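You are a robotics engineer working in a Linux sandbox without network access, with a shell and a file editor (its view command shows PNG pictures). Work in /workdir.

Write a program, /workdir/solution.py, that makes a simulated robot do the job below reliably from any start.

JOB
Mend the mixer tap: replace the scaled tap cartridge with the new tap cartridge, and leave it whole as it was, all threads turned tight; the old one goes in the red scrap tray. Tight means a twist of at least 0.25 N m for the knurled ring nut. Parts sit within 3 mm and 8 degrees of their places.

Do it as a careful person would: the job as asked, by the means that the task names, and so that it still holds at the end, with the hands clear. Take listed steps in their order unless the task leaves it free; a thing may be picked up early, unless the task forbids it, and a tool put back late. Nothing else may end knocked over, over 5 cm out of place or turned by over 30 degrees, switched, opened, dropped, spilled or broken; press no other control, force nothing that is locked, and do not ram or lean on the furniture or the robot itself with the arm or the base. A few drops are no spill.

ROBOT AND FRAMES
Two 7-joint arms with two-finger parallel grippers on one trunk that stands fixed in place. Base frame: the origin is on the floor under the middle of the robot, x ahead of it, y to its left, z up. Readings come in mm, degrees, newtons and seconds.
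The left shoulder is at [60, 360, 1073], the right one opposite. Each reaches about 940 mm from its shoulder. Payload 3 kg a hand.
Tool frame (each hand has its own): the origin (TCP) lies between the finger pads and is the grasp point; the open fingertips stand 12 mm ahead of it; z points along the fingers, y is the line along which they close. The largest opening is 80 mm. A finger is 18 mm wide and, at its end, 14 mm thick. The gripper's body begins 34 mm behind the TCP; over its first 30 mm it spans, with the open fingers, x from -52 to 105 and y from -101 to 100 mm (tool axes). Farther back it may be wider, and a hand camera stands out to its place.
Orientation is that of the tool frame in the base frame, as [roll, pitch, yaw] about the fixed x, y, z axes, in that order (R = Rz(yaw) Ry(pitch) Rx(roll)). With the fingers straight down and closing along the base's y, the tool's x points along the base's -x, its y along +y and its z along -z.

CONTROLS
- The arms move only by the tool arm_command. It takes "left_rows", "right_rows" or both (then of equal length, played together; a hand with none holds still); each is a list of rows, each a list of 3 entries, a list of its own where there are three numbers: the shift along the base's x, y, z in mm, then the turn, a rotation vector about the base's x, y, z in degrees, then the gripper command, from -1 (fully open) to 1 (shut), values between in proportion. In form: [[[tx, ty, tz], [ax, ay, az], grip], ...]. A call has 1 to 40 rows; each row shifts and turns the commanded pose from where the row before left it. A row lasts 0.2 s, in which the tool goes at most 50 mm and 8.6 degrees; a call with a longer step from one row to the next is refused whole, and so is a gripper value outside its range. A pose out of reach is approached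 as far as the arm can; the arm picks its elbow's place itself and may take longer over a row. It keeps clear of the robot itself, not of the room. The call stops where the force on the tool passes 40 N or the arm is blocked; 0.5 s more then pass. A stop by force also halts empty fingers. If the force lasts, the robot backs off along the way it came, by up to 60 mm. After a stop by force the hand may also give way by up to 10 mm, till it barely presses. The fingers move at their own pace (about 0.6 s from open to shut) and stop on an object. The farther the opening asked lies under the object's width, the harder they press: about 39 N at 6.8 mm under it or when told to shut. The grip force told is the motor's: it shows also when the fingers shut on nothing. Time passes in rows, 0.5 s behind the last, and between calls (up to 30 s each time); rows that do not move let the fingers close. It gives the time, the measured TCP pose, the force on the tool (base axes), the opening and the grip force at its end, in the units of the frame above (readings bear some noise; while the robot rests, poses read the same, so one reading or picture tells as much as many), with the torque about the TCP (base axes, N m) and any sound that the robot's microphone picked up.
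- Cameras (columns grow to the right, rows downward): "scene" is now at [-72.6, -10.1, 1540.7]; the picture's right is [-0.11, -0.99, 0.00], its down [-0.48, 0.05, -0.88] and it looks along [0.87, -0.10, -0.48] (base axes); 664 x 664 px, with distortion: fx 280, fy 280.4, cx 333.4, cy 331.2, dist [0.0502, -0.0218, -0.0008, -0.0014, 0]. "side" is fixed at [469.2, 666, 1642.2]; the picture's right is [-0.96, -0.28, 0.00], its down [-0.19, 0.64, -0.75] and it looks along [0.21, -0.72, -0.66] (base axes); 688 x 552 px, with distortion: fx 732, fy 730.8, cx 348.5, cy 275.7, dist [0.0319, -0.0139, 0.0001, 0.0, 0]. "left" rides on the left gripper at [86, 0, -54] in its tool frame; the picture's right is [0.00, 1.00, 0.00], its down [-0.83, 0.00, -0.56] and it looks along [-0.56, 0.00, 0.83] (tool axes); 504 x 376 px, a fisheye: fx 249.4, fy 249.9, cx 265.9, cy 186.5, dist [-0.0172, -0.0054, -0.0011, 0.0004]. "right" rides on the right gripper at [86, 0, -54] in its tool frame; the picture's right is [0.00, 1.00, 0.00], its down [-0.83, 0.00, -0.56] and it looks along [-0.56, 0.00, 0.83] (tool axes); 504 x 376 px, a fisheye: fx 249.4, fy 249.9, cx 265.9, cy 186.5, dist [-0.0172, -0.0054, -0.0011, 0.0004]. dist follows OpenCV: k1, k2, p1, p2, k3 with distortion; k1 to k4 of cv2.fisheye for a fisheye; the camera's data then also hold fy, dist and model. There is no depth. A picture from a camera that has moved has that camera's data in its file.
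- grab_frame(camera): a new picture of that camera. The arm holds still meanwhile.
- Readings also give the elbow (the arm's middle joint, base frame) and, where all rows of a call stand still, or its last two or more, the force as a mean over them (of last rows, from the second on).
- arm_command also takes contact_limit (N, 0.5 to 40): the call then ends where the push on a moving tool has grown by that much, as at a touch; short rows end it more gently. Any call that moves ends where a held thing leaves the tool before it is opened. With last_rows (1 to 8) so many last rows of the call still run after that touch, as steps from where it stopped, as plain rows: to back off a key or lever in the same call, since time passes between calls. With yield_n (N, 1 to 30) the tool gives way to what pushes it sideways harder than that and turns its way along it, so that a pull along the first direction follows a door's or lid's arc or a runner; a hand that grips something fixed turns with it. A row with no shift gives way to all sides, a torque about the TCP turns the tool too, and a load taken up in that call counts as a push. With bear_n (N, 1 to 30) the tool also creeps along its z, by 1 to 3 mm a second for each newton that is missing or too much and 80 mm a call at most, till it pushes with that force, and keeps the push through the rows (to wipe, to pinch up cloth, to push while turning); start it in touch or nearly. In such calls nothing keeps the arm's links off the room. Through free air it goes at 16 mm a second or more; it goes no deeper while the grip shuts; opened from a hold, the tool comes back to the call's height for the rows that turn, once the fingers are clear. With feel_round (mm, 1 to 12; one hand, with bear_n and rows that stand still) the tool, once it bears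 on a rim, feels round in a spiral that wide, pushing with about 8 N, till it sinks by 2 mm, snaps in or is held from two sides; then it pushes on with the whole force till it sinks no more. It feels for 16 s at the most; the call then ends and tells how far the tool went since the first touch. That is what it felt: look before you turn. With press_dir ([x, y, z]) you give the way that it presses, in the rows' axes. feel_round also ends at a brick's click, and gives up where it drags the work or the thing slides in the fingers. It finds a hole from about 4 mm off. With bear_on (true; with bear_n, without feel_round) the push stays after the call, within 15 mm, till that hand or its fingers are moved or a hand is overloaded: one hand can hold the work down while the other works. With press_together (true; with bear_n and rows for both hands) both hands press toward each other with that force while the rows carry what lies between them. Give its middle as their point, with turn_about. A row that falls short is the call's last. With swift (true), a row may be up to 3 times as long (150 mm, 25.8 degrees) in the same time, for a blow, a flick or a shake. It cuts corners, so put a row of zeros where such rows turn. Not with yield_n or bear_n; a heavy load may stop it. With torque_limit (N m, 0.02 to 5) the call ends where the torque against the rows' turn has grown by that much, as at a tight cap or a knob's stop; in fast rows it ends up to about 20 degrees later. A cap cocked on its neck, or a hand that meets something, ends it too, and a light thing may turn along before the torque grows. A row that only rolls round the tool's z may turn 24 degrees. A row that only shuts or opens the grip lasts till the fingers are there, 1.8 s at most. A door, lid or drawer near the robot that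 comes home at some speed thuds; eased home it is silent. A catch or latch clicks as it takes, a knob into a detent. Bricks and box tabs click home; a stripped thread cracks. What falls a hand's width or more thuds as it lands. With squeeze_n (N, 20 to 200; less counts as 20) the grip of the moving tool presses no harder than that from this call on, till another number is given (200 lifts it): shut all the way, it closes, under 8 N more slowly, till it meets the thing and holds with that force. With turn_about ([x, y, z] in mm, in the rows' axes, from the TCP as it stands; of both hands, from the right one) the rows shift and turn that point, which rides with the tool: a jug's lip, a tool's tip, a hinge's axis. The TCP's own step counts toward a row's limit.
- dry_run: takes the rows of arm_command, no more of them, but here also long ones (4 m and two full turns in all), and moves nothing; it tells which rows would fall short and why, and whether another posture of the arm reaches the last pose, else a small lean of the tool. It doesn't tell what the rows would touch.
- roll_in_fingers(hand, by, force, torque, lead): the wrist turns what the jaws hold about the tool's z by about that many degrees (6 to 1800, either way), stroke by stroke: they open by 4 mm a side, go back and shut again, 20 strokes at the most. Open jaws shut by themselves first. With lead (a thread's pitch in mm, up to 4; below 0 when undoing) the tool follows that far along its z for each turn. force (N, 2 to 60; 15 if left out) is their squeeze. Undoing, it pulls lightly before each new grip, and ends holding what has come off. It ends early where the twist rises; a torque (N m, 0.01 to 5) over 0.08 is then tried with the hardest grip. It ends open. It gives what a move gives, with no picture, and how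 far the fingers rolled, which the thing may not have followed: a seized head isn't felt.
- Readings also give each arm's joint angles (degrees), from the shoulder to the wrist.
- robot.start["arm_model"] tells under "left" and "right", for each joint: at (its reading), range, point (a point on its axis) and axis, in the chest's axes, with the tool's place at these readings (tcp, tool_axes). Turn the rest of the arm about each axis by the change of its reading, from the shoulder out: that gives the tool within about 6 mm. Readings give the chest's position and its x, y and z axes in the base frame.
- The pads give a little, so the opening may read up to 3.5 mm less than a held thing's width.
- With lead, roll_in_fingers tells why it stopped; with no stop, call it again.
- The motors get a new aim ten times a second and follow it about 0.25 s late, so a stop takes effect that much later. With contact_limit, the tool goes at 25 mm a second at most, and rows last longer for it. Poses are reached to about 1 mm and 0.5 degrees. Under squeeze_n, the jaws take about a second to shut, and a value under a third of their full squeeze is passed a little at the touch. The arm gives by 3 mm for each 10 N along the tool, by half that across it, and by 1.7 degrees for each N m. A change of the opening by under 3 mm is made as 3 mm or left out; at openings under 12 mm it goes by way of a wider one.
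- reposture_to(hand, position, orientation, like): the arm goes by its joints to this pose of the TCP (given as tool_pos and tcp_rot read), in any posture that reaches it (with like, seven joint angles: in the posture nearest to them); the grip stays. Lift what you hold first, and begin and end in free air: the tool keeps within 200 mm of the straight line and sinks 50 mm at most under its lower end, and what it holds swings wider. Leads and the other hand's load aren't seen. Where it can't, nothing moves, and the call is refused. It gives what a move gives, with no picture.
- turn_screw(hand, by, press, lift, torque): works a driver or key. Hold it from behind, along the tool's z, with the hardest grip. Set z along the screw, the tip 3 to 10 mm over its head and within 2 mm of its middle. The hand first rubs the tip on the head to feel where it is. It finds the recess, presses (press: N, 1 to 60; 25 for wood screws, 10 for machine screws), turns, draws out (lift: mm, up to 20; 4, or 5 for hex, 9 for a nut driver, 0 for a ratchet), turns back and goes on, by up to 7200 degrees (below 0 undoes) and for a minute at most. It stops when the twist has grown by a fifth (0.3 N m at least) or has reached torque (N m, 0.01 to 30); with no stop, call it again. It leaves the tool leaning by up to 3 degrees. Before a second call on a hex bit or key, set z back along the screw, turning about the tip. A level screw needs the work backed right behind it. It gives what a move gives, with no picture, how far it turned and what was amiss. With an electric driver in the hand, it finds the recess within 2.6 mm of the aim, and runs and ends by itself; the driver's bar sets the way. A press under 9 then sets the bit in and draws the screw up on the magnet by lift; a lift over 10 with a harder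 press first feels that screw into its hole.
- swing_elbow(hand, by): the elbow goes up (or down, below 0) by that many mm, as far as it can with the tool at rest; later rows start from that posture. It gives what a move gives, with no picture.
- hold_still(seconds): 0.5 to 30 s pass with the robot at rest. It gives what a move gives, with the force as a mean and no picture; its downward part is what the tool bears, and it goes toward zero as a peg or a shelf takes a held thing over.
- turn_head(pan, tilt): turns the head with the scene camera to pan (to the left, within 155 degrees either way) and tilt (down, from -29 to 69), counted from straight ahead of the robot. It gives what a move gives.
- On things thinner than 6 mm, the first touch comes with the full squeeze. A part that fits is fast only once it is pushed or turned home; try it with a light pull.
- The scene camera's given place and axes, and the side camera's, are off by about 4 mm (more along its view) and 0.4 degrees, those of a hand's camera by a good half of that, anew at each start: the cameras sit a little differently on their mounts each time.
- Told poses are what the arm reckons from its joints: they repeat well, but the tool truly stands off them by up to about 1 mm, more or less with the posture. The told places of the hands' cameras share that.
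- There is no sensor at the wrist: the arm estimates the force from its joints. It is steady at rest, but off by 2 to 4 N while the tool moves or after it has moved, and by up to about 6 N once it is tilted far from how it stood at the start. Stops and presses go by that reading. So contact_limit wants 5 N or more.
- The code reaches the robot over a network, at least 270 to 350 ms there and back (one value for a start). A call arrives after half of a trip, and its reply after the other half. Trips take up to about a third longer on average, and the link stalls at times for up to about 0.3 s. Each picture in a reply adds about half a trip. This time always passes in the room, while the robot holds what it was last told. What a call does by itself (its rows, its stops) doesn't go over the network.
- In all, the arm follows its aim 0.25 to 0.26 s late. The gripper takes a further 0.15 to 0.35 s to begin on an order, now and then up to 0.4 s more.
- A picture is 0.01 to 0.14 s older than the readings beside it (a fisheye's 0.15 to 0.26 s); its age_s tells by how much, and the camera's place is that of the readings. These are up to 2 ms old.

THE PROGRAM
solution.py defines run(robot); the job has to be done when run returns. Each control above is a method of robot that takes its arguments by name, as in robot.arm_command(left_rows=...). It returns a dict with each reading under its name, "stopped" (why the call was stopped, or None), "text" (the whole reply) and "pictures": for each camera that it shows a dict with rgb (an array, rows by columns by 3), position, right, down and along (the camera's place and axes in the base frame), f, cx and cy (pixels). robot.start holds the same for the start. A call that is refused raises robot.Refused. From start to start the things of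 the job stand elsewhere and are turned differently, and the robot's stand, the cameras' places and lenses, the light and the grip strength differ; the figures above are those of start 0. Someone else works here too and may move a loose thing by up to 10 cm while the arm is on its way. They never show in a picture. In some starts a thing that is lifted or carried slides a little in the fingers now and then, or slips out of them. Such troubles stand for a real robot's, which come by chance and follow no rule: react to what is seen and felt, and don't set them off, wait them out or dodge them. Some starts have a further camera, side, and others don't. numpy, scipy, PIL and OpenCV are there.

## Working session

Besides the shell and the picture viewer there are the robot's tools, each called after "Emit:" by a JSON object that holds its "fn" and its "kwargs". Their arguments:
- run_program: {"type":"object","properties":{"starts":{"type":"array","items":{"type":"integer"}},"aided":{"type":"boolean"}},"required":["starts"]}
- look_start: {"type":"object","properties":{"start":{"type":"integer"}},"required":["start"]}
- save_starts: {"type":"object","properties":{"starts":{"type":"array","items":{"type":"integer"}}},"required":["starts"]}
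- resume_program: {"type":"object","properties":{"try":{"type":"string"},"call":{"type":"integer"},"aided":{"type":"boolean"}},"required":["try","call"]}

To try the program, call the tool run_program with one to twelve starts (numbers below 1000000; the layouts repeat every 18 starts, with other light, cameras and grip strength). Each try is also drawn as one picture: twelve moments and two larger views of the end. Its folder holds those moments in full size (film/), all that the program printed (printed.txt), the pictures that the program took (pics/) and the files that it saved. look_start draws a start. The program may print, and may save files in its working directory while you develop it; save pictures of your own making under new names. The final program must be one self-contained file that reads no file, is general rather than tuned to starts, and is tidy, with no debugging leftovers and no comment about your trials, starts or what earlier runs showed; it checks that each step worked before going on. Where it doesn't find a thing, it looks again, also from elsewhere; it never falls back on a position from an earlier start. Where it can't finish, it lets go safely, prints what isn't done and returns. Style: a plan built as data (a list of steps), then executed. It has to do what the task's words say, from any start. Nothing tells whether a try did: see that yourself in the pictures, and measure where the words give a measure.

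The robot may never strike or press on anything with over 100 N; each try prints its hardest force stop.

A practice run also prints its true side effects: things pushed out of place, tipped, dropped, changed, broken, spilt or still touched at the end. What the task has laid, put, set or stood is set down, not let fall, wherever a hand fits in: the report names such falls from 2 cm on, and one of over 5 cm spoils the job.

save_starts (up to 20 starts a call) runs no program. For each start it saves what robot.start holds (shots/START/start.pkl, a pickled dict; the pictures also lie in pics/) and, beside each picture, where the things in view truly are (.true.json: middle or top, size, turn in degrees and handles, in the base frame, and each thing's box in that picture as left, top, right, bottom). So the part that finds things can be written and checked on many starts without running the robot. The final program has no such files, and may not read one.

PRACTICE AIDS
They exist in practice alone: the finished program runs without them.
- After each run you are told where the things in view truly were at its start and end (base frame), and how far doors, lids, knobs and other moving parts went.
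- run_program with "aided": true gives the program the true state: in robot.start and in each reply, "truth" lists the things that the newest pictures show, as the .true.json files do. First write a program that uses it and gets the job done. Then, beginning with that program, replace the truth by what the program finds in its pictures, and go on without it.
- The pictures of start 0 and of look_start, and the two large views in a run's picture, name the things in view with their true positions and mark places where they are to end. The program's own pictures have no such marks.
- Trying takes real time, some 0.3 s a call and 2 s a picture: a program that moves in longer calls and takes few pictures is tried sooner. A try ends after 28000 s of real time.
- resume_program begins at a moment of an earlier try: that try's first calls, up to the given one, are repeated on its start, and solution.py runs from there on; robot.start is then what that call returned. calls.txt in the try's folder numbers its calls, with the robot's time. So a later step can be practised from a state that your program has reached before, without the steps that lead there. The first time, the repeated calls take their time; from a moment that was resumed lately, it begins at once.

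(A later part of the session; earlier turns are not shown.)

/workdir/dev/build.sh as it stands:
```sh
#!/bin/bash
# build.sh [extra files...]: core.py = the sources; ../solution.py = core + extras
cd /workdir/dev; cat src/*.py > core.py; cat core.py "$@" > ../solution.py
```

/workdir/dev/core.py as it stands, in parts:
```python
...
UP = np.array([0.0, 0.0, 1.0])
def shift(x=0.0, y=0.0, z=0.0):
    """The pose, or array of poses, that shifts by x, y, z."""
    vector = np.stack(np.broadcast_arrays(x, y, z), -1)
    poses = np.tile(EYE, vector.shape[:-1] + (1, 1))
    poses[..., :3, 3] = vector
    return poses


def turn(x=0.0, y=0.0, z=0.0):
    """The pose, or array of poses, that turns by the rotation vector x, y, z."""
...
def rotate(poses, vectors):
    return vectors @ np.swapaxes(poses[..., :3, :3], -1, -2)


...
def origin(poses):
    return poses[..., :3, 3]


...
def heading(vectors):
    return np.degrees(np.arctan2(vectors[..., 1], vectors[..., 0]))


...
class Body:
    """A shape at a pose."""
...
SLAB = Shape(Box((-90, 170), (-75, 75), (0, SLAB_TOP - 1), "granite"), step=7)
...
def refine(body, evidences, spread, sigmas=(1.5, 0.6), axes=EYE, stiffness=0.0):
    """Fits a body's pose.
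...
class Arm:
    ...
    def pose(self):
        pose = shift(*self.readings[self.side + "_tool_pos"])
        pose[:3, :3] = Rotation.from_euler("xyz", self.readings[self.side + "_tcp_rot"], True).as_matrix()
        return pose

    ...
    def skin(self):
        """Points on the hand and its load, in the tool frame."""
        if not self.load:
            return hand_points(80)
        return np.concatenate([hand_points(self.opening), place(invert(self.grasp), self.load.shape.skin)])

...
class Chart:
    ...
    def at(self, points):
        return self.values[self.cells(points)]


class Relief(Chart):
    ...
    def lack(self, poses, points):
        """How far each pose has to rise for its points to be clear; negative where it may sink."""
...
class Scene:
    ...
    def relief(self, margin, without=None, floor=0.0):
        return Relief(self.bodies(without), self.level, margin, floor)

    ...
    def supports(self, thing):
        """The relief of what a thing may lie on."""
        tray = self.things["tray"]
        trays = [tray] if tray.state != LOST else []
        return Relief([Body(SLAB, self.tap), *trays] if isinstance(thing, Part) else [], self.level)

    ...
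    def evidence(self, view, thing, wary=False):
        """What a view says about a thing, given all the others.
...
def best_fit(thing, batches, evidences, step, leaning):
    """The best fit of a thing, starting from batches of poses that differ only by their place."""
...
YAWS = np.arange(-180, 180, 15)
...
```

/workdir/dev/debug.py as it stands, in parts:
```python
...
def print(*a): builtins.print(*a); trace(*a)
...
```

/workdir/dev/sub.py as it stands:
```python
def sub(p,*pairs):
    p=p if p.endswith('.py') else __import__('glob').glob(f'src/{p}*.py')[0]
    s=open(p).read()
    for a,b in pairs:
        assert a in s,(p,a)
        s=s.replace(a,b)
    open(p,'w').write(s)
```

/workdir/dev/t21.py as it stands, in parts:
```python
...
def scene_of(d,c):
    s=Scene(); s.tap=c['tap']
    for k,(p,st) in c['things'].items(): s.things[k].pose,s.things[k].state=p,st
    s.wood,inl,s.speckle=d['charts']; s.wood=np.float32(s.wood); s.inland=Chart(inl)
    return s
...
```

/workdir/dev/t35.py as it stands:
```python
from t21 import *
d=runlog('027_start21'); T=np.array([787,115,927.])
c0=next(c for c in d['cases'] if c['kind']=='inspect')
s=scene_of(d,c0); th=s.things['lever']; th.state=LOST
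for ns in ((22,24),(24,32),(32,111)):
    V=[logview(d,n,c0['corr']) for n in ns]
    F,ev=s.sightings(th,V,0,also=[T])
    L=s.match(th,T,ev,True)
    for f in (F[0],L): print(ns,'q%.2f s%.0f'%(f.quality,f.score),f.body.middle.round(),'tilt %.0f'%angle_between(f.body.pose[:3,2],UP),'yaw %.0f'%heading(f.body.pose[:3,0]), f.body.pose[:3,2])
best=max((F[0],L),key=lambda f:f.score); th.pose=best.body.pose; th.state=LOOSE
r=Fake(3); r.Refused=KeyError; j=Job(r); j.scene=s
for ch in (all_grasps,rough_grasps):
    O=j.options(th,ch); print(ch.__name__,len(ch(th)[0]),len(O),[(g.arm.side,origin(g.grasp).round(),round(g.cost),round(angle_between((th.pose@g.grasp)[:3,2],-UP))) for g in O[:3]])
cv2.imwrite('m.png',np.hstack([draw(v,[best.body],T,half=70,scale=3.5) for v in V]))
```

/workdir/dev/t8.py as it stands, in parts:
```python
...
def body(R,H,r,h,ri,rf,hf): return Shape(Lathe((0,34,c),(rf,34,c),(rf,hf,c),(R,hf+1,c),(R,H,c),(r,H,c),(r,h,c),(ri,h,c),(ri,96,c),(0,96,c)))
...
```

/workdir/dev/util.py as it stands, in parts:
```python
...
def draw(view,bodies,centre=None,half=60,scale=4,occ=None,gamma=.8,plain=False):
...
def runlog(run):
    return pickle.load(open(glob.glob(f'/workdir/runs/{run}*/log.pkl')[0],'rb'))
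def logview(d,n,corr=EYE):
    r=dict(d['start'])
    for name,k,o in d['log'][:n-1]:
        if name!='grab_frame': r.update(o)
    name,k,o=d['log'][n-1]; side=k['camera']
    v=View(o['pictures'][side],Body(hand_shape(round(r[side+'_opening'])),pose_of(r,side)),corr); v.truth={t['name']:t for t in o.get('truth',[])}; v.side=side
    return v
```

View /workdir/dev/m.png

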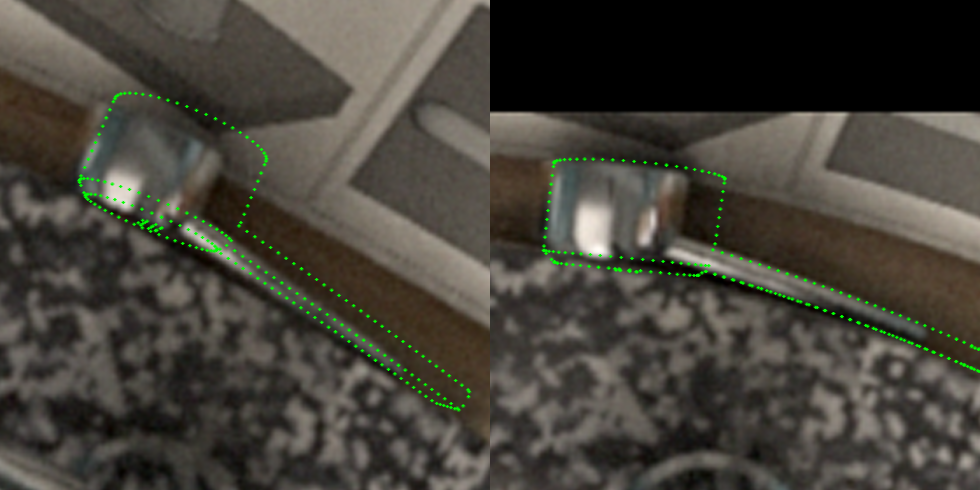

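```bash
cd /workdir/dev; cp -r src src_027; cat src/10_geometry.py | sed -n 1,260p
```

```text
# ---------------------------------------------------------------------------------------------
# Poses and solids
# ---------------------------------------------------------------------------------------------

EYE = np.eye(4)
UP = np.array([0.0, 0.0, 1.0])


def shift(x=0.0, y=0.0, z=0.0):
    """The pose, or array of poses, that shifts by x, y, z."""
    vector = np.stack(np.broadcast_arrays(x, y, z), -1)
    poses = np.tile(EYE, vector.shape[:-1] + (1, 1))
    poses[..., :3, 3] = vector
    return poses


def turn(x=0.0, y=0.0, z=0.0):
    """The pose, or array of poses, that turns by the rotation vector x, y, z."""
    vector = np.stack(np.broadcast_arrays(x, y, z), -1).astype(float)
    poses = np.tile(EYE, vector.shape[:-1] + (1, 1))
    matrices = Rotation.from_rotvec(vector.reshape(-1, 3), degrees=True).as_matrix()
    poses[..., :3, :3] = matrices.reshape(vector.shape[:-1] + (3, 3))
    return poses


DOWN = turn(y=180)


def pose_from(position, axes):
    """The pose with the given position and x, y and z axes."""
    pose = shift(*position)
    pose[:3, :3] = Rotation.from_matrix(np.transpose(axes)).as_matrix()
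    return pose


def invert(poses):
    return np.linalg.inv(poses)


def rotate(poses, vectors):
    return vectors @ np.swapaxes(poses[..., :3, :3], -1, -2)


def place(poses, points):
    return rotate(poses, np.atleast_2d(points)) + poses[..., None, :3, 3]


def origin(poses):
    return poses[..., :3, 3]


def moved_to(poses, points):
    """The same orientations at other places."""
    return shift(*np.moveaxis(points - origin(poses), -1, 0)) @ poses


def norm(vectors):
    return np.linalg.norm(vectors, axis=-1)


def unit(vectors):
    return vectors / (norm(vectors)[..., None] + 1e-12)


def wrap(angle):
    return (angle + 180) % 360 - 180


def heading(vectors):
    return np.degrees(np.arctan2(vectors[..., 1], vectors[..., 0]))


def angle_between(first, second):
    return np.degrees(np.arccos(np.clip((unit(first) * unit(second)).sum(-1), -1, 1)))


def swing(first, second):
    """The shortest rotation vector that takes one direction to the other."""
    return unit(np.cross(first, second) + [1e-6, 0, 0]) * angle_between(first, second)


def turn_between(first, second):
    """The rotation vector, in base axes, that takes one orientation to the other."""
    change = second[..., :3, :3] @ np.swapaxes(first[..., :3, :3], -1, -2)
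    vectors = Rotation.from_matrix(change.reshape(-1, 3, 3)).as_rotvec(degrees=True)
    return vectors.reshape(change.shape[:-1])


def grid(*axes):
    """All combinations of the values along the axes, as one flat array for each axis."""
    return [values.ravel() for values in np.meshgrid(*axes, indexing="ij")]


def midpoints(length, step):
    """The middles of equal pieces of about one step, as fractions of a length."""
    count = max(1, round(length / step))
    return (np.arange(count) + 0.5) / count


def line_samples(start, end, step):
    """Points along a line, each with the piece of line that it stands for."""
    along = midpoints(norm(end - start), step)[:, None]
    return start + along * (end - start), np.tile((end - start) / len(along), (len(along), 1))


class Lathe:
    """A solid of revolution about z.

    The profile runs anticlockwise through corners (radius, height, material of the next face).
    """
    CELL, BORDER = 0.25, 12.0

    def __init__(self, *profile, at=EYE):
        self.at = at
        corners = np.array([corner[:2] for corner in profile], float)
        self.faces = [(start, end, corner[2]) for start, end, corner
                      in zip(corners, np.roll(corners, -1, 0), profile) if start[0] + end[0] > 0]
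        self.rims = corners[corners[:, 0] > 0]
        self.low = np.array([0.0, corners[:, 1].min() - self.BORDER])
        self.high = corners.max(0) + self.BORDER
        cells = np.ceil((self.high - self.low) / self.CELL).astype(int) + 1
        inside = np.zeros(cells[::-1], np.uint8)
        cv2.fillPoly(inside, [np.round((corners - self.low) / self.CELL).astype(np.int32)], 1)
        self.table = self.CELL * (cv2.distanceTransform(1 - inside, cv2.DIST_L2, 5)
                                  - cv2.distanceTransform(inside, cv2.DIST_L2, 5))

    def distance(self, points):
        radius, height = np.hypot(points[..., 0], points[..., 1]), points[..., 2]
        near_radius = np.minimum(radius, self.high[0])
        near_height = np.clip(height, self.low[1], self.high[1])
        near = self.table[((near_height - self.low[1]) / self.CELL + 0.5).astype(int),
                          (near_radius / self.CELL + 0.5).astype(int)]
        return near + np.hypot(radius - near_radius, height - near_height)

    @staticmethod
    def ring(radius, height, step):
        angles = 2 * np.pi * midpoints(2 * np.pi * radius, min(step, radius))
        outward = np.stack([np.cos(angles), np.sin(angles), 0 * angles], -1)
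        return radius * outward + height * UP, outward, 2 * np.pi * radius / len(angles)

    def patches(self, step):
        """Points on the surface, their normals scaled by area, and their material."""
        for start, end, material in self.faces:
            along = midpoints(norm(end - start), step)
            wide, tall = (end - start) / len(along)
            for fraction in along:
                points, outward, arc = self.ring(*(start + fraction * (end - start)), step)
                yield points, arc * (tall * outward - wide * UP), material

    def edges(self, eye, step):
        """Points on the rims and on the outline as seen from an eye, with their directions."""
        for radius, height in self.rims:
            points, outward, arc = self.ring(radius, height, step)
            yield points, arc * np.cross(UP, outward)
        for start, end, _ in self.faces:
            wide, tall = end - start
            if tall > 2:
                cosine = (start[0] + wide / tall * (eye[2] - start[1])) / (norm(eye[:2]) + 1e-9)
                for side in (-1, 1) if abs(cosine) < 1 else ():
                    angle = np.arctan2(eye[1], eye[0]) + side * np.arccos(cosine)
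                    plane = np.array([[np.cos(angle), np.sin(angle), 0], UP])
                    yield line_samples(start @ plane, end @ plane, step)


class Box:
    """A cuboid given by its spans along x, y and z."""

    def __init__(self, x, y, z, material, at=EYE):
        spans = np.array([x, y, z], float)
        self.half = np.ptp(spans, axis=1) / 2
        self.at = at @ shift(*spans.mean(1))
        self.material = material

    def distance(self, points):
        x, y, z = (np.abs(points[..., axis]) - self.half[axis] for axis in range(3))
        outside = np.sqrt(np.maximum(x, 0) ** 2 + np.maximum(y, 0) ** 2 + np.maximum(z, 0) ** 2)
        return outside + np.minimum(np.maximum(np.maximum(x, y), z), 0)

    def patches(self, step):
        for axis, sign in itertools.product(range(3), (-1, 1)):
            spans = [(2 * midpoints(2 * half, step) - 1) * half for half in self.half]
            spans[axis] = [sign * self.half[axis]]
            points = np.stack(grid(*spans), -1)
            area = 4 * self.half.prod() / self.half[axis] / len(points)
            yield points, np.tile(sign * area * EYE[axis, :3], (len(points), 1)), self.material

    def edges(self, eye, step):
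        for axis, first, second in itertools.product(range(3), (-1, 1), (-1, 1)):
            start, end = (np.roll([sign, first, second], axis) * self.half for sign in (-1, 1))
            yield line_samples(start, end, step)


def rod(start, end, radius, material):
    """A cylinder between two points of the x-z plane."""
    (x, z), length = start, np.hypot(*np.subtract(end, start))
    lean = np.degrees(np.arctan2(*np.subtract(end, start)))
    return Lathe((0, 0, material), (radius, 0, material), (radius, length, material),
                 (0, length, material), at=shift(x, 0, z) @ turn(y=lean))


class Shape:
    """A union of solids, with its surface sampled about one step apart."""

    def __init__(self, *solids, step=2.5):
        self.solids, self.step = solids, step
        self.into = [invert(solid.at) for solid in solids]
        patches = [(place(solid.at, points), rotate(solid.at, areas), [material] * len(points))
                   for solid in solids for points, areas, material in solid.patches(step)]
        points, areas, materials = (np.concatenate(column) for column in zip(*patches))
        bare = self.distance(points + 0.6 * unit(areas)) > 0
        self.points, self.areas, self.materials = points[bare], areas[bare], materials[bare]
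        sizes = norm(self.areas)
        shares = {name: sizes[self.materials == name].sum() / sizes.sum() for name in set(self.materials)}
        self.rarity = np.array([min(shares[name] ** -0.5, 6) for name in self.materials])
        self.skin = np.concatenate([self.points, self.edges(1e4 * UP)[0]])
        self.middle = (self.skin.min(0) + self.skin.max(0)) / 2
        self.radius = norm(self.skin - self.middle).max()

    def distance(self, points):
        return np.min([solid.distance(rotate(into, points) + origin(into))
                       for solid, into in zip(self.solids, self.into)], axis=0)

    def edges(self, eye):
        found = [(place(solid.at, points), rotate(solid.at, pieces))
                 for solid, into in zip(self.solids, self.into)
                 for points, pieces in solid.edges(rotate(into, eye) + origin(into), self.step)]
        return tuple(np.concatenate(column) for column in zip(*found))


@dataclass(eq=False)
class Body:
    """A shape at a pose."""
    shape: Shape
    pose: np.ndarray

    @property
    def middle(self):
        return place(self.pose, self.shape.middle)[0]

    def distance(self, points):
        return self.shape.distance(place(invert(self.pose), points))

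    def hides(self, points, eye):
        """Which of the points this body hides from an eye."""
        rays = unit(eye - points)
        nearest = ((self.middle - points) * rays).sum(-1)
        travel = np.maximum(nearest - self.shape.radius, 0) + 1.2
        limit = np.minimum(nearest + self.shape.radius, norm(eye - points))
        hidden = np.zeros(len(points), bool)
        live = np.flatnonzero(norm(points + nearest[:, None] * rays - self.middle) < self.shape.radius)
        into = invert(self.pose)
        points, rays = place(into, points), rotate(into, rays)
        while len(live := live[travel[live] < limit[live]]):
            gaps = self.shape.distance(points[live] + travel[live, None] * rays[live])
            hidden[live] = gaps < -0.3
            travel[live] += np.maximum(gaps, 1.2)
            live = live[gaps >= -0.3]
        return hidden
```

```bash
cd /workdir/dev; cat > t36.py <<'E'
from t21 import *
ims=[]
for run,ns in (('027_start21',(10,12,14)),('026_start29',(10,12,14)),('024_start4',(10,12,14))):
    d=runlog(run); c0=next(c for c in d['cases'] if c['n']>14); s=scene_of(d,c0); L=s.things['leaflet']
    ns=[i+1 for i,x in enumerate(d['log']) if x[0]=='grab_frame'][1:4]
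    V=[logview(d,n,c0['corr']) for n in ns]
    f=refine(L,[s.evidence(v,L) for v in V],[10,10,0,0,0,2,0],(4,1.5))
    print(run,ns,origin(L.pose),origin(f.body.pose),'%.1f %.1f'%(heading(L.pose[:3,0]),heading(f.body.pose[:3,0])),f.quality)
    ims.append(np.hstack([draw(v,[L,Body(SLAB,s.tap)],None,scale=.85) for v in V]))
cv2.imwrite('m.png',np.vstack(ims))
E
python3 t36.py
```

```text
027_start21 [10, 12, 14] [792.34 154.23 908.83] [793.32 149.44 908.83] 2.6 3.6 0.521034165115441
026_start29 [10, 12, 14] [795.7  114.2  907.66] [797.79 115.61 907.66] -0.5 1.0 0.585479305287451
024_start4 [10, 12, 14] [797.33 148.65 904.82] [791.2  140.2  904.82] 16.4 19.4 0.5063178312821847
```

View /workdir/dev/m.png

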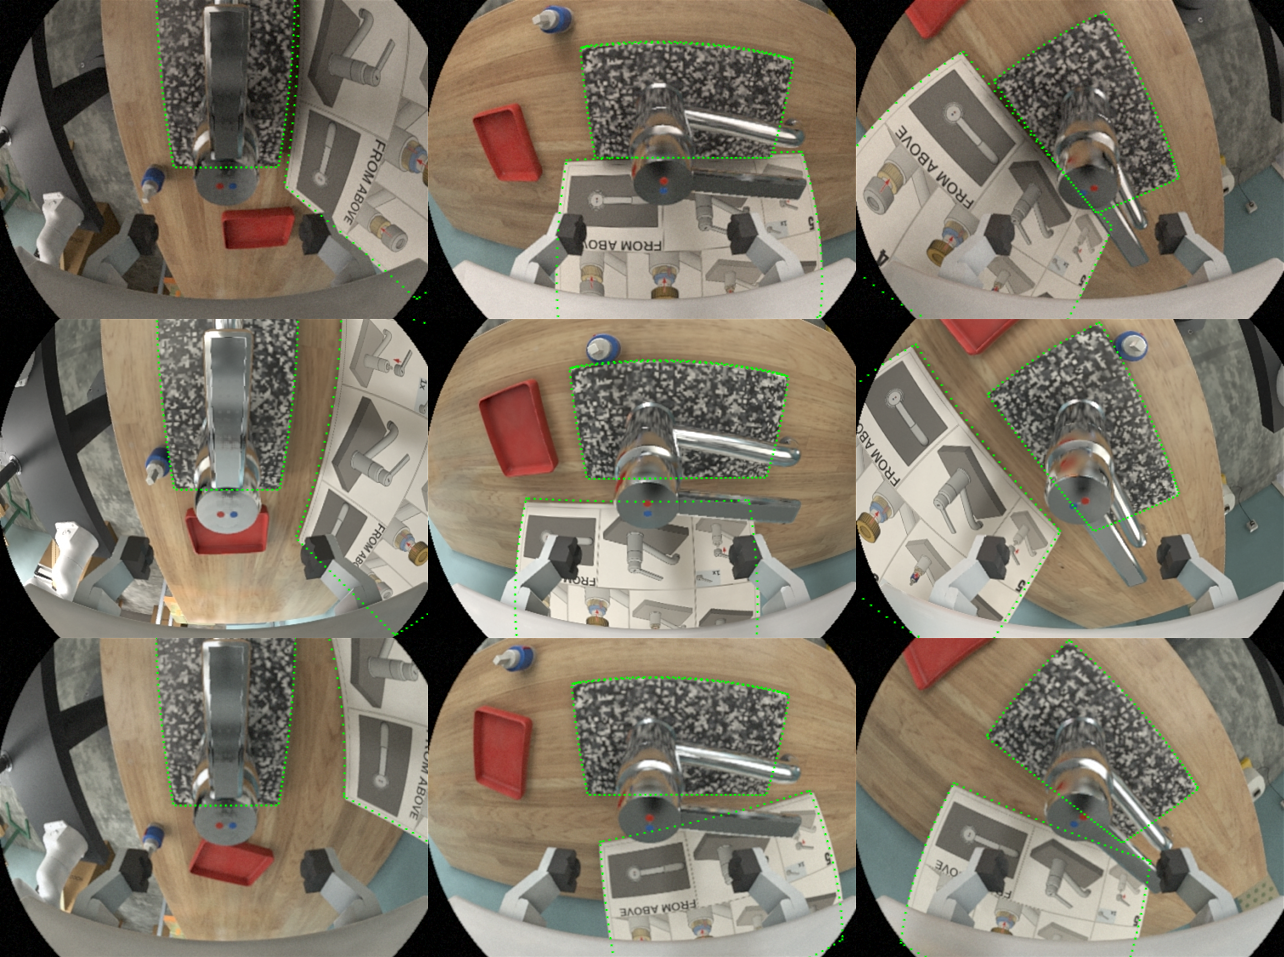

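```bash
cd /workdir/dev; python3 - <<'E'
from sub import sub
sub('40',("""        batches = (offsets @ orientation @ shift(*-shape.middle) for orientation in orientations)
        batches = (shift(z=supports.lack(poses, shape.skin[::7])) @ poses for poses in batches)
        return best_fit(thing, batches, evidences, step, leaning)
""","""
        def resting(orientation):
            poses, up, feet = offsets @ orientation @ shift(*-shape.middle), orientation[2, :3], shape.skin[::7]
            if not leaning:         # it rests on whatever is under its axis, though it may touch other things
                core = shape.middle * UP
                feet = [core + up * ((feet - core) @ up).min()]
            return shift(z=supports.lack(poses, feet)) @ poses

        return best_fit(thing, map(resting, orientations), evidences, step, leaning)
"""))
sub('50',("""    below = relief.at(forearm[..., None, :] + rotate(turn(z=YAWS[::3]), np.array([60, 0, 0]))).max(-1)
""","""    below = relief.at(forearm[..., None, :] + GIRTH).max(-1)
"""),("""# of the wrist and the hand
""","""# of the wrist and the hand
GIRTH = rotate(turn(z=YAWS), np.outer([20, 40, 60, 80], [1, 0, 0])).reshape(-1, 3)      # round the forearm
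"""))
E
./build.sh; python3 t35.py
```

```text
(22, 24) q0.35 s36 [788. 115. 927.] tilt 90 yaw -82 [-0.99 -0.14  0.  ]
(22, 24) q0.23 s27 [ 705.  191. 1016.] tilt 133 yaw -86 [-0.71  0.16 -0.69]
(24, 32) q0.43 s51 [788. 115. 927.] tilt 90 yaw -82 [-0.99 -0.14  0.  ]
(24, 32) q0.18 s14 [ 800.  184. 1029.] tilt 101 yaw 64 [-0.98  0.09 -0.2 ]
(32, 111) q0.47 s55 [788. 115. 927.] tilt 90 yaw -82 [-0.99 -0.13  0.  ]
(32, 111) q0.18 s22 [ 808.  126. 1030.] tilt 96 yaw 86 [-0.99  0.08 -0.1 ]
all_grasps 232 0 []
rough_grasps 4054 0 []
```

View /workdir/dev/m.png

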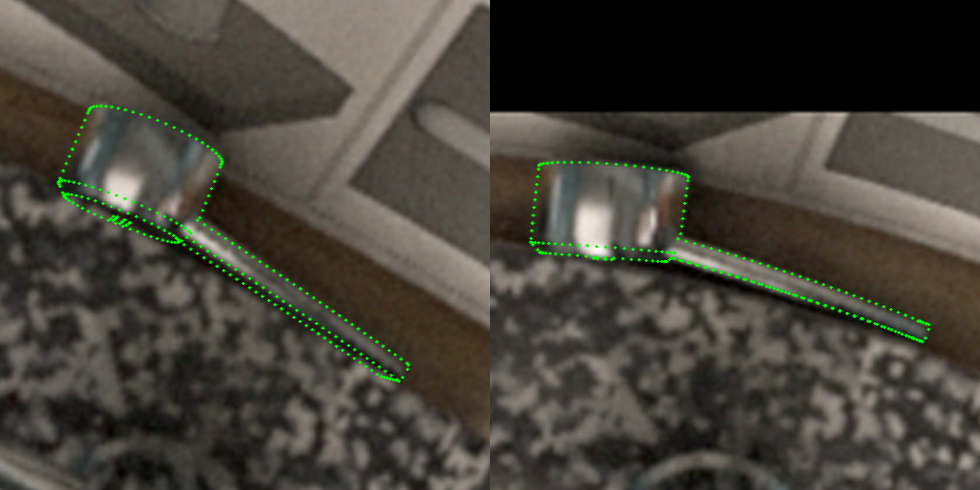

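```bash
cd /workdir/dev; ./build.sh debug.py; (python3 kin.py $(seq 0 17) > /tmp/kin.txt 2>&1; python3 t24.py 11 60 > /tmp/t24a.txt 2>&1; python3 t24.py 12 40 slab > /tmp/t24b.txt 2>&1) > /dev/null 2>&1 &
sleep 1
```

```text
(no output)
```

Emit:
{"fn": "run_program", "kwargs": {"starts": [36,37,39,40,41,42,43,44], "aided": true}}

```text
start 36: the program ran to its end; ended at 557 s after 216 calls; force stops 0; side effects: none; picture: runs/028_start36/film.png
truly, at the start (base frame, mm): new tap cartridge middle [621.0, 26.0, 945.0], turned -126.0 degrees; tap dome middle [698.0, 150.0, 1036.0], turned -90.0 degrees; tap lever middle [698.0, 190.0, 1077.0], turned -90.0 degrees; tray top [622.0, -149.0, 914.0], turned -79.0 degrees; red scrap tray middle [622.0, -149.0, 922.0], turned -79.0 degrees
truly, at the end (base frame, mm): new tap cartridge middle [697.0, 150.0, 1041.0], turned -91.0 degrees; tap dome middle [698.0, 150.0, 1036.0], turned -90.0 degrees; tap lever middle [699.0, 189.0, 1077.0], turned -91.0 degrees; scaled tap cartridge middle [621.0, -149.0, 949.0], turned -91.0 degrees; tray top [622.0, -149.0, 914.0], turned -79.0 degrees
truly, parts that move: top left new kitchen units drawer slides from 0 (shut) to 475 (open) mm: 0 at the start, 0 to 0 on the way, 0 at the end; second left new kitchen units drawer slides from 0 (shut) to 475 (open) mm: 0 at the start, 0 to 0 on the way, 0 at the end; top right new kitchen units drawer slides from 0 (shut) to 475 (open) mm: 0 at the start, 0 to 0 on the way, 0 at the end; second right new kitchen units drawer slides from 0 (shut) to 475 (open) mm: 0 at the start, 0 to 0 on the way, 0 at the end
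find the tap and the things around it
measure where the tap stands
pull off the lever
pull off the dome
unscrew the ring nut
put the scaled cartridge into the tray
seat the new cartridge
  setback: the new cartridge slipped
screw the ring nut tight
push the dome on
push the lever on
  setback: the lever is not where it was
clear the hands
The tap is mended.

start 37: the program ran to its end; ended at 469 s after 177 calls; force stops 0; side effects: none; picture: runs/028_start37/film.png
truly, at the start (base frame, mm): new tap cartridge middle [727.0, 3.0, 945.0], turned 156.0 degrees; tap dome middle [748.0, 150.0, 1036.0], turned -90.0 degrees; tap lever middle [748.0, 190.0, 1077.0], turned -90.0 degrees; tray top [778.0, -201.0, 914.0], turned -125.0 degrees
truly, at the end (base frame, mm): new tap cartridge middle [747.0, 150.0, 1041.0], turned -90.0 degrees; tap dome middle [748.0, 150.0, 1036.0], turned -89.0 degrees; tap lever middle [747.0, 190.0, 1077.0], turned -89.0 degrees; scaled tap cartridge middle [758.0, -188.0, 949.0], turned -30.0 degrees; tray top [778.0, -201.0, 914.0], turned -125.0 degrees
truly, parts that move: top left new kitchen units drawer slides from 0 (shut) to 475 (open) mm: 0 at the start, 0 to 0 on the way, 0 at the end; second left new kitchen units drawer slides from 0 (shut) to 475 (open) mm: 0 at the start, 0 to 0 on the way, 0 at the end; top right new kitchen units drawer slides from 0 (shut) to 475 (open) mm: 0 at the start, 0 to 0 on the way, 0 at the end; second right new kitchen units drawer slides from 0 (shut) to 475 (open) mm: 0 at the start, 0 to 0 on the way, 0 at the end
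find the tap and the things around it
measure where the tap stands
pull off the lever
pull off the dome
unscrew the ring nut
put the scaled cartridge into the tray
seat the new cartridge
screw the ring nut tight
push the dome on
push the lever on
clear the hands
The tap is mended.

start 39: the program ran to its end; ended at 496 s after 189 calls; force stops 0; side effects: none; picture: runs/028_start39/film.png
truly, at the start (base frame, mm): new tap cartridge middle [580.0, -25.0, 945.0], turned -76.0 degrees; tap dome middle [698.0, 100.0, 1036.0], turned -90.0 degrees; tap lever middle [698.0, 140.0, 1077.0], turned -90.0 degrees; tray top [762.0, -166.0, 914.0], turned -87.0 degrees
truly, at the end (base frame, mm): new tap cartridge middle [697.0, 100.0, 1041.0], turned -89.0 degrees; tap dome middle [698.0, 100.0, 1036.0], turned -91.0 degrees; tap lever middle [697.0, 140.0, 1077.0], turned -89.0 degrees; scaled tap cartridge middle [764.0, -166.0, 949.0], turned -90.0 degrees; tray top [762.0, -166.0, 914.0], turned -87.0 degrees
truly, parts that move: top left new kitchen units drawer slides from 0 (shut) to 475 (open) mm: 0 at the start, 0 to 0 on the way, 0 at the end; second left new kitchen units drawer slides from 0 (shut) to 475 (open) mm: 0 at the start, 0 to 0 on the way, 0 at the end; third left new kitchen units drawer slides from 0 (shut) to 475 (open) mm: 0 at the start, 0 to 0 on the way, 0 at the end; top right new kitchen units drawer slides from 0 (shut) to 475 (open) mm: 0 at the start, 0 to 0 on the way, 0 at the end; second right new kitchen units drawer slides from 0 (shut) to 475 (open) mm: 0 at the start, 0 to 0 on the way, 0 at the end
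find the tap and the things around it
measure where the tap stands
pull off the lever
pull off the dome
unscrew the ring nut
put the scaled cartridge into the tray
seat the new cartridge
screw the ring nut tight
push the dome on
push the lever on
clear the hands
The tap is mended.

start 40: the program ran to its end; ended at 511 s after 194 calls; force stops 0; side effects: none; picture: runs/028_start40/film.png
truly, at the start (base frame, mm): new tap cartridge middle [522.0, -117.0, 945.0], turned -145.0 degrees; tap dome middle [648.0, 50.0, 1036.0], turned -90.0 degrees; tap lever middle [648.0, 89.0, 1077.0], turned -90.0 degrees; tray top [657.0, -194.0, 914.0], turned -113.0 degrees; red scrap tray middle [657.0, -194.0, 922.0], turned -113.0 degrees
truly, at the end (base frame, mm): new tap cartridge middle [647.0, 50.0, 1041.0], turned -90.0 degrees; tap dome middle [648.0, 50.0, 1036.0], turned -90.0 degrees; tap lever middle [647.0, 89.0, 1077.0], turned -89.0 degrees; scaled tap cartridge middle [657.0, -194.0, 949.0], turned -120.0 degrees; tray top [657.0, -194.0, 914.0], turned -113.0 degrees
truly, parts that move: top left new kitchen units drawer slides from 0 (shut) to 475 (open) mm: 0 at the start, 0 to 0 on the way, 0 at the end; second left new kitchen units drawer slides from 0 (shut) to 475 (open) mm: 0 at the start, 0 to 0 on the way, 0 at the end; third left new kitchen units drawer slides from 0 (shut) to 475 (open) mm: 0 at the start, 0 to 0 on the way, 0 at the end; top right new kitchen units drawer slides from 0 (shut) to 475 (open) mm: 0 at the start, 0 to 0 on the way, 0 at the end
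find the tap and the things around it
measure where the tap stands
pull off the lever
pull off the dome
unscrew the ring nut
put the scaled cartridge into the tray
seat the new cartridge
screw the ring nut tight
push the dome on
push the lever on
  setback: the lever is not where it was
clear the hands
The tap is mended.

start 41: the program ran to its end; ended at 504 s after 198 calls; force stops 0; side effects: none; picture: runs/028_start41/film.png
truly, at the start (base frame, mm): new tap cartridge middle [728.0, -123.0, 945.0], turned -166.0 degrees; tap dome middle [648.0, 50.0, 1036.0], turned -90.0 degrees; tap lever middle [648.0, 89.0, 1077.0], turned -90.0 degrees; tray top [679.0, -265.0, 914.0], turned -90.0 degrees; red scrap tray middle [679.0, -265.0, 922.0], turned -90.0 degrees
truly, at the end (base frame, mm): new tap cartridge middle [647.0, 50.0, 1041.0], turned -89.0 degrees; tap dome middle [648.0, 50.0, 1036.0], turned -79.0 degrees; tap lever middle [647.0, 89.0, 1077.0], turned -89.0 degrees; scaled tap cartridge middle [679.0, -264.0, 949.0], turned -120.0 degrees; tray top [679.0, -265.0, 914.0], turned -90.0 degrees
truly, parts that move: top left new kitchen units drawer slides from 0 (shut) to 475 (open) mm: 0 at the start, 0 to 0 on the way, 0 at the end; second left new kitchen units drawer slides from 0 (shut) to 475 (open) mm: 0 at the start, 0 to 0 on the way, 0 at the end; top right new kitchen units drawer slides from 0 (shut) to 475 (open) mm: 0 at the start, 0 to 0 on the way, 0 at the end; second right new kitchen units drawer slides from 0 (shut) to 475 (open) mm: 0 at the start, 0 to 0 on the way, 0 at the end; third left new kitchen units drawer slides from 0 (shut) to 475 (open) mm: 0 at the start, 0 to 0 on the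 way, 0 at the end
find the tap and the things around it
measure where the tap stands
pull off the lever
pull off the dome
unscrew the ring nut
put the scaled cartridge into the tray
seat the new cartridge
screw the ring nut tight
push the dome on
push the lever on
clear the hands
The tap is mended.

start 42: the program ran to its end; ended at 497 s after 184 calls; force stops 0; side effects: none; picture: runs/028_start42/film.png
truly, at the start (base frame, mm): new tap cartridge middle [657.0, -48.0, 945.0], turned -9.0 degrees; tap dome middle [698.0, 100.0, 1036.0], turned -90.0 degrees; tap lever middle [698.0, 140.0, 1077.0], turned -90.0 degrees; tray top [808.0, -236.0, 914.0], turned -99.0 degrees
truly, at the end (base frame, mm): new tap cartridge middle [697.0, 100.0, 1041.0], turned -89.0 degrees; tap dome middle [698.0, 100.0, 1036.0], turned -89.0 degrees; tap lever middle [697.0, 140.0, 1077.0], turned -89.0 degrees; scaled tap cartridge middle [805.0, -241.0, 949.0], turned -90.0 degrees; tray top [808.0, -236.0, 914.0], turned -99.0 degrees
truly, parts that move: top left new kitchen units drawer slides from 0 (shut) to 475 (open) mm: 0 at the start, 0 to 0 on the way, 0 at the end; second left new kitchen units drawer slides from 0 (shut) to 475 (open) mm: 0 at the start, 0 to 0 on the way, 0 at the end; top right new kitchen units drawer slides from 0 (shut) to 475 (open) mm: 0 at the start, 0 to 0 on the way, 0 at the end; second right new kitchen units drawer slides from 0 (shut) to 475 (open) mm: 0 at the start, 0 to 0 on the way, 0 at the end
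find the tap and the things around it
measure where the tap stands
pull off the lever
pull off the dome
unscrew the ring nut
put the scaled cartridge into the tray
seat the new cartridge
screw the ring nut tight
push the dome on
push the lever on
clear the hands
The tap is mended.

start 43: the program ran to its end; ended at 618 s after 223 calls; force stops 0; side effects: none; picture: runs/028_start43/film.png
truly, at the start (base frame, mm): new tap cartridge middle [650.0, -46.0, 945.0], turned 78.0 degrees; tap dome middle [698.0, 100.0, 1036.0], turned -90.0 degrees; tap lever middle [698.0, 139.0, 1077.0], turned -90.0 degrees; tray top [783.0, -155.0, 914.0], turned -2.0 degrees
truly, at the end (base frame, mm): new tap cartridge middle [697.0, 99.0, 1041.0], turned -90.0 degrees; tap dome middle [698.0, 100.0, 1036.0], turned -91.0 degrees; tap lever middle [698.0, 139.0, 1077.0], turned -90.0 degrees; scaled tap cartridge middle [782.0, -154.0, 949.0], turned -90.0 degrees; tray top [783.0, -155.0, 914.0], turned -2.0 degrees
truly, parts that move: top left new kitchen units drawer slides from 0 (shut) to 475 (open) mm: 0 at the start, 0 to 0 on the way, 0 at the end; second left new kitchen units drawer slides from 0 (shut) to 475 (open) mm: 0 at the start, 0 to 0 on the way, 0 at the end; top right new kitchen units drawer slides from 0 (shut) to 475 (open) mm: 0 at the start, 0 to 0 on the way, 0 at the end; second right new kitchen units drawer slides from 0 (shut) to 475 (open) mm: 0 at the start, 0 to 0 on the way, 0 at the end
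find the tap and the things around it
measure where the tap stands
pull off the lever
pull off the dome
unscrew the ring nut
put the scaled cartridge into the tray
seat the new cartridge
screw the ring nut tight
push the dome on
push the lever on
  setback: the lever is not where it was
  setback: the lever slipped
clear the hands
The tap is mended.

start 44: the program ran to its end; ended at 506 s after 194 calls; force stops 0; side effects: none; picture: runs/028_start44/film.png
truly, at the start (base frame, mm): new tap cartridge middle [729.0, -100.0, 945.0], turned 99.0 degrees; tap dome middle [698.0, 100.0, 1036.0], turned -90.0 degrees; tap lever middle [698.0, 140.0, 1077.0], turned -90.0 degrees; tray top [778.0, -247.0, 914.0], turned -122.0 degrees; tap leaflet middle [975.0, 198.0, 1043.0], turned -86.0 degrees
truly, at the end (base frame, mm): new tap cartridge middle [697.0, 100.0, 1041.0], turned -89.0 degrees; tap dome middle [698.0, 100.0, 1036.0], turned -90.0 degrees; tap lever middle [697.0, 140.0, 1077.0], turned -88.0 degrees; scaled tap cartridge middle [776.0, -247.0, 949.0], turned -90.0 degrees; tray top [778.0, -247.0, 914.0], turned -122.0 degrees
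truly, parts that move: top left new kitchen units drawer slides from 0 (shut) to 475 (open) mm: 0 at the start, 0 to 0 on the way, 0 at the end; second left new kitchen units drawer slides from 0 (shut) to 475 (open) mm: 0 at the start, 0 to 0 on the way, 0 at the end; top right new kitchen units drawer slides from 0 (shut) to 475 (open) mm: 0 at the start, 0 to 0 on the way, 0 at the end; second right new kitchen units drawer slides from 0 (shut) to 475 (open) mm: 0 at the start, 0 to 0 on the way, 0 at the end
find the tap and the things around it
measure where the tap stands
pull off the lever
pull off the dome
unscrew the ring nut
put the scaled cartridge into the tray
seat the new cartridge
screw the ring nut tight
push the dome on
push the lever on
clear the hands
The tap is mended.
```

```bash
cd /workdir/dev; cat sb.sh; for r in 36 40 43; do echo == $r; ./sb.sh 028_start$r 6 2 | cut -c1-190; done; cat /tmp/kin.txt /tmp/t24a.txt /tmp/t24b.txt | cut -c1-190
```

```text
#!/bin/bash
# sb.sh run before after [max]: context of setbacks
grep -m${4:-3} -B$2 -A$3 "setback" /workdir/runs/$1*/trace.txt | sed -E 's/^ +//; s/np\.float64//g; s/array//g' | cut -c1-${W:-175}
== 36
< confirm None new cartridge [621.2  24.1 945.4] tilt 0 yaw -126.6 | TRUE#88 [621.0, 26.0, 945.0] tilt 0 yaw -126.0 loose
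#89 t238 l n2  [622.0, 23.4, 1006.1] yaw -36.8 tilt 0.2 F [-0.7, 2.1, -0.3] Tz 0.02 w 50.0  
#90 t241 l n12 {'contact_limit': 8} [622.2, 23.4, 960.2] yaw -36.8 tilt 0.3 F [1.7, 0.3, 1.7] Tz 0.02 w 50.0  
#91 t243 l n1  [622.2, 23.4, 960.4] yaw -36.8 tilt 0.4 F [1.7, 0.2, 1.9] Tz 0.02 w 22.4  
> offer new cartridge:held
#92 t244 l n16  [621.9, 23.5, 1025.0] yaw -36.8 tilt 0.4 F [2.1, 0.7, 0.3] Tz -0.2 w 0.0 STOP the held thing left the tool; the comman 
setback: the new cartridge slipped
> recover
> fetch new cartridge:lost
--
> fetch lever:loose
> locate lever:loose
> pick lever:loose
#178 t457 l n17  [691.9, 409.7, 975.2] yaw -90.0 tilt 0.1 F [0.0, 1.0, 0.2] Tz -0.07 w 69.2  
> confirm lever:loose
refine q -0.16 s -14 [18.3 -5.5  0. ] [ 0.   0.  10.9]
setback: the lever is not where it was
> recover
> fetch lever:glimpsed
== 40
> fetch lever:loose
> locate lever:loose
> pick lever:loose
#170 t446 l n18  [656.2, 426.4, 975.2] yaw -90.5 tilt 0.2 F [1.6, -0.9, 0.6] Tz -0.11 w 69.2  
> confirm lever:loose
refine q -0.49 s -44 [-9.2 -6.   0. ] [ 0.   0.  -1.1]
setback: the lever is not where it was
> recover
> fetch lever:glimpsed
== 43
> fetch lever:loose
> locate lever:loose
> pick lever:loose
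#168 t453 l n16  [691.4, 354.8, 975.0] yaw -90.0 tilt 0.2 F [1.5, -0.9, 0.0] Tz -0.17 w 69.2  
> confirm lever:loose
refine q -0.46 s -44 [-4.2  1.2  0. ] [-0. -0.  2.]
setback: the lever is not where it was
> recover
> fetch lever:glimpsed
--
#180 t493 l n12 {'contact_limit': 8} [660.3, 296.5, 934.7] yaw 79.1 tilt 19.0 F [1.0, 2.1, -0.8] Tz 0.01 w 68.8  
#181 t494 l n2  [660.2, 295.1, 935.8] yaw 79.1 tilt 19.0 F [0.2, 2.4, -1.3] Tz 0.02 w 68.8  
#182 t496 l n1  [660.1, 295.2, 935.8] yaw 78.6 tilt 18.6 F [0.0, 2.7, 0.1] Tz -0.08 w 42.2  
#183 t497 l n2 {'contact_limit': 8} [662.2, 298.2, 937.8] yaw 78.7 tilt 18.6 F [1.1, 0.5, -1.0] Tz -0.23 w 42.2  
#184 t506 l n37  [676.8, 449.4, 977.8] yaw -149.6 tilt 15.5 F [1.7, 0.1, 0.8] Tz 0.03 w 41.8  
#185 t506 l n12 {'contact_limit': 6} [677.3, 449.9, 976.2] yaw -150.1 tilt 15.4 F [1.1, 0.2, 0.0] Tz -0.11 w 0.0 STOP the held thing left the tool; the comman 
setback: the lever slipped
> recover
> fetch lever:lost
0 5s cab 60 [ -6. 259.] +89 [102. 280.] [ 12. 442.] +89
1 5s cab 60 [ -2. 259.] [ 34. 442.] [ 70. 316.]
2 5s cab 60 [-81. 269.] [197. -63.] [ 395. -387.]
3 6s cab 60 [ -6. 345.] [-78. 258.] [ 84. 402.]
4 6s cab 60 [-28. 251.] [ 26. 434.] [-10. 542.]
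5 24s cab 60 [  8. 269.] +38 [116. 290.] [ 44. 452.] +38
6 19s cab 60 [ -6. 255.] [ 30. 438.] [102. 258.]
7 7s cab 60 [ -6. 255.] +111 [102. 276.] [ 12. 438.] +111
8 13s cab 60 [ -6. 255.] [ -78. -192.] [ 12. 438.]
9 8s cab 60 [  8. 259.] +66 [116. 334.] [-10. 442.] +66
10 6s cab 60 [  8. 259.] +73 [116. 280.] [-10. 442.] +73
11 5s cab 60 [  8. 259.] +67 [116. 316.] [ 44. 442.] +67
12 5s cab 60 [  8. 255.] +94 [116. 294.] [ 44. 438.] +94
13 5s cab 60 [ -2. 263.] [ -2. 464.] [-110.  248.]
14 5s cab 60 [  8. 255.] +81 [134. 240.] [ 44. 438.] +81
15 4s cab 60 [ -6. 263.] +67 [102. 284.] [ 12. 446.] +67
16 6s cab 60 [ -2. 263.] [ -2. 464.] [ 70. 230.]
17 6s cab 60 [ -6. 259.] [ 48. 442.] [ 84. 316.]
1.0
11 new c (1, 0, 0) [72. -8.] 331 FAIL 19s !there is no way to move the n; !there is no way to move the n; !there is no way to move the n; !there is no way to move the n; !t
4 new c (1, 0, 0) [128.   4.] 105 FAIL 22s l h53 40/40>0(10) d-0; !there is no way for the left ; l h53 40/40>0(10) d-0; !there is no way for the left ; l h53 40/40>0(10) d-
15 ring  (0, 0, 1) [106. -20.] 93 FAIL 27s !there is no way to move the r; l[ 735.  368. 1064.]->[ 735.  368. 1064.] +0 want 0@9/27 top 1124; !there is no way to move the r;
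7 new c (1, 0, 0) [ 64. -12.] 11 FAIL 20s !there is no way to move the n; !there is no way to move the n; !there is no way to move the n; !there is no way to move the n; !t
7 lever (-0.41, 0, 0.91) [ 20. -45.] 186 FAIL 20s !there is no way to move the l; !there is no way to move the l; !there is no way to move the l; !there is no way to move the l; !t
16 lever (0, 0, 1) [ 74. -43.] 347 FAIL 19s !there is no way to move the l; !there is no way to move the l; !there is no way to move the l; !there is no way to move the l; !t
0.85
```

```bash
cd /workdir/dev; sed -n '/> screw_down/,/push the dome/p' ../runs/028_start37/trace.txt | cut -c1-150
```

```text
> screw_down ring nut:on the tap
  #110 t299 l n1  [747.7, 149.7, 1045.1] yaw 0.1 tilt 0.1 F [0.2, 0.6, 0.5] Tz 0.14 w 60.7  
  #111 t301 l n7  [747.9, 148.5, 1042.0] yaw 57.6 tilt 0.2 F [-0.5, 1.1, 1.3] Tz -0.09 w 60.7  
  #112 t302 l n2  [748.0, 149.5, 1043.0] yaw 57.4 tilt 0.2 F [0.7, 0.9, -0.5] Tz -0.1 w 60.7  
  #113 t303 l n2  [747.9, 149.4, 1045.5] yaw 57.3 tilt 0.5 F [1.0, 1.6, -0.5] Tz -0.12 w 60.7  
  #114 t305 l n1  [747.7, 149.5, 1045.5] yaw 57.3 tilt 0.5 F [-3.2, 2.5, -0.2] Tz -0.13 w 46.5  
  #115 t313 l n20 {'torque_limit': 0.45} [748.1, 149.7, 1044.7] yaw -179.9 tilt 0.5 F [-0.1, 0.7, 3.1] Tz 0.12 w 46.5  
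  #116 t314 l n1  [747.9, 149.6, 1043.4] yaw -179.9 tilt 0.5 F [-1.4, 1.3, 0.5] Tz 0.16 w 60.5  
  #117 t318 l n12  [748.3, 149.2, 1046.4] yaw 49.8 tilt 0.2 F [-1.5, -0.1, -0.7] Tz 0.06 w 60.5  
  #118 t319 l n2  [748.3, 149.3, 1045.3] yaw 49.3 tilt 0.1 F [-0.9, 0.1, -0.7] Tz 0.06 w 60.5  
  #119 t321 l n1  [748.0, 149.6, 1045.4] yaw 49.3 tilt 0.1 F [-0.7, 0.9, -0.6] Tz 0.08 w 46.7  
  #120 t326 l n20 {'torque_limit': 0.45} [747.9, 149.6, 1044.5] yaw 179.6 tilt 0.2 F [-3.9, 0.8, 3.3] Tz -0.01 w 46.7  
  #121 t328 l n1  [747.9, 149.7, 1044.4] yaw 179.5 tilt 0.2 F [0.0, 0.7, 0.6] Tz 0.0 w 60.7  
  #122 t331 l n12  [748.6, 149.0, 1045.8] yaw 49.7 tilt 0.3 F [0.2, 1.7, -0.4] Tz -0.07 w 60.7  
  #123 t333 l n1  [748.3, 149.8, 1045.7] yaw 49.3 tilt 0.1 F [-0.7, 3.9, -1.4] Tz -0.03 w 46.7  
  #124 t338 l n20 {'torque_limit': 0.45} [747.6, 149.6, 1044.6] yaw 179.6 tilt 0.1 F [-4.4, 2.2, 2.9] Tz 0.0 w 46.7  
  #125 t340 l n1  [747.6, 149.7, 1044.6] yaw 179.6 tilt 0.1 F [-0.3, 1.6, -0.4] Tz -0.06 w 60.7  
  #126 t344 l n12  [748.4, 149.3, 1045.6] yaw 49.5 tilt 0.2 F [0.1, 0.3, -0.3] Tz 0.01 w 60.7  
  #127 t346 l n1  [748.1, 150.1, 1046.2] yaw 49.3 tilt 0.2 F [0.2, 2.5, 0.2] Tz -0.06 w 46.7  
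  #128 t351 l n20 {'torque_limit': 0.45} [747.6, 149.7, 1045.2] yaw 179.5 tilt 0.2 F [-4.8, 0.2, 3.9] Tz 0.1 w 46.7  
  #129 t353 l n1  [747.6, 149.7, 1045.1] yaw 179.3 tilt 0.2 F [-0.2, 0.2, 1.2] Tz 0.14 w 60.7  
  #130 t356 l n12  [748.7, 149.4, 1046.5] yaw 49.9 tilt 0.6 F [-1.5, 1.6, -0.4] Tz -0.09 w 60.7  
  #131 t357 l n2  [748.1, 149.5, 1045.5] yaw 49.4 tilt 0.1 F [0.3, 1.4, -0.2] Tz -0.07 w 60.7  
  #132 t359 l n1  [747.8, 149.7, 1045.5] yaw 49.4 tilt 0.1 F [-1.4, 1.7, 1.5] Tz -0.02 w 46.5  
  #133 t363 l n20 {'torque_limit': 0.45} [747.9, 149.9, 1044.2] yaw -106.5 tilt 0.2 F [-1.4, 0.9, -1.2] Tz -0.17 w 46.7 STOP the torque grew by the am
  #134 t365 l n1  [748.0, 150.0, 1044.3] yaw -108.3 tilt 0.2 F [-1.6, 0.7, -0.3] Tz 0.42 w 46.5  
  #135 t367 l n1  [747.9, 149.6, 1045.3] yaw -108.9 tilt 0.2 F [-1.9, 0.7, 0.0] Tz -0.02 w 60.5  
#136 t369 l n3  [747.6, 149.8, 1089.0] yaw -108.9 tilt 0.2 F [0.3, 2.0, -1.8] Tz 0.03 w 60.5  
> gauge ring nut:on the tap
  #137 t373 l n18  [747.5, 149.4, 1075.7] yaw 0.0 tilt 0.2 F [-1.2, 1.2, -0.6] Tz 0.11 w 60.5  
  #138 t375 l n1  [747.5, 149.2, 1075.8] yaw -0.1 tilt 0.2 F [-1.1, 1.4, -0.5] Tz 0.1 w 28.5  
  #139 t377 l n8 {'contact_limit': 6} [748.4, 149.1, 1057.7] yaw -0.1 tilt 0.1 F [0.8, 1.0, 1.8] Tz 0.12 w 28.5 STOP the force on the tool changed by 
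  #140 t380 l n8 {'bear_n': 6} [748.4, 149.0, 1057.7] yaw -0.1 tilt 0.1 F [-0.2, 1.4, 6.1] Tz 0.08 w 28.3  
  #141 t381 l n3  [748.1, 149.6, 1099.0] yaw -0.1 tilt 0.1 F [0.4, 1.7, 1.3] Tz 0.03 w 28.5  
< gauge 0.5 ring nut [ 748.2  149.3 1034.7] tilt 0 yaw -90.0 | TRUE#105 [749.0, 149.0, 1096.0] tilt 0 yaw -69.0 on the tap
push the dome on
```

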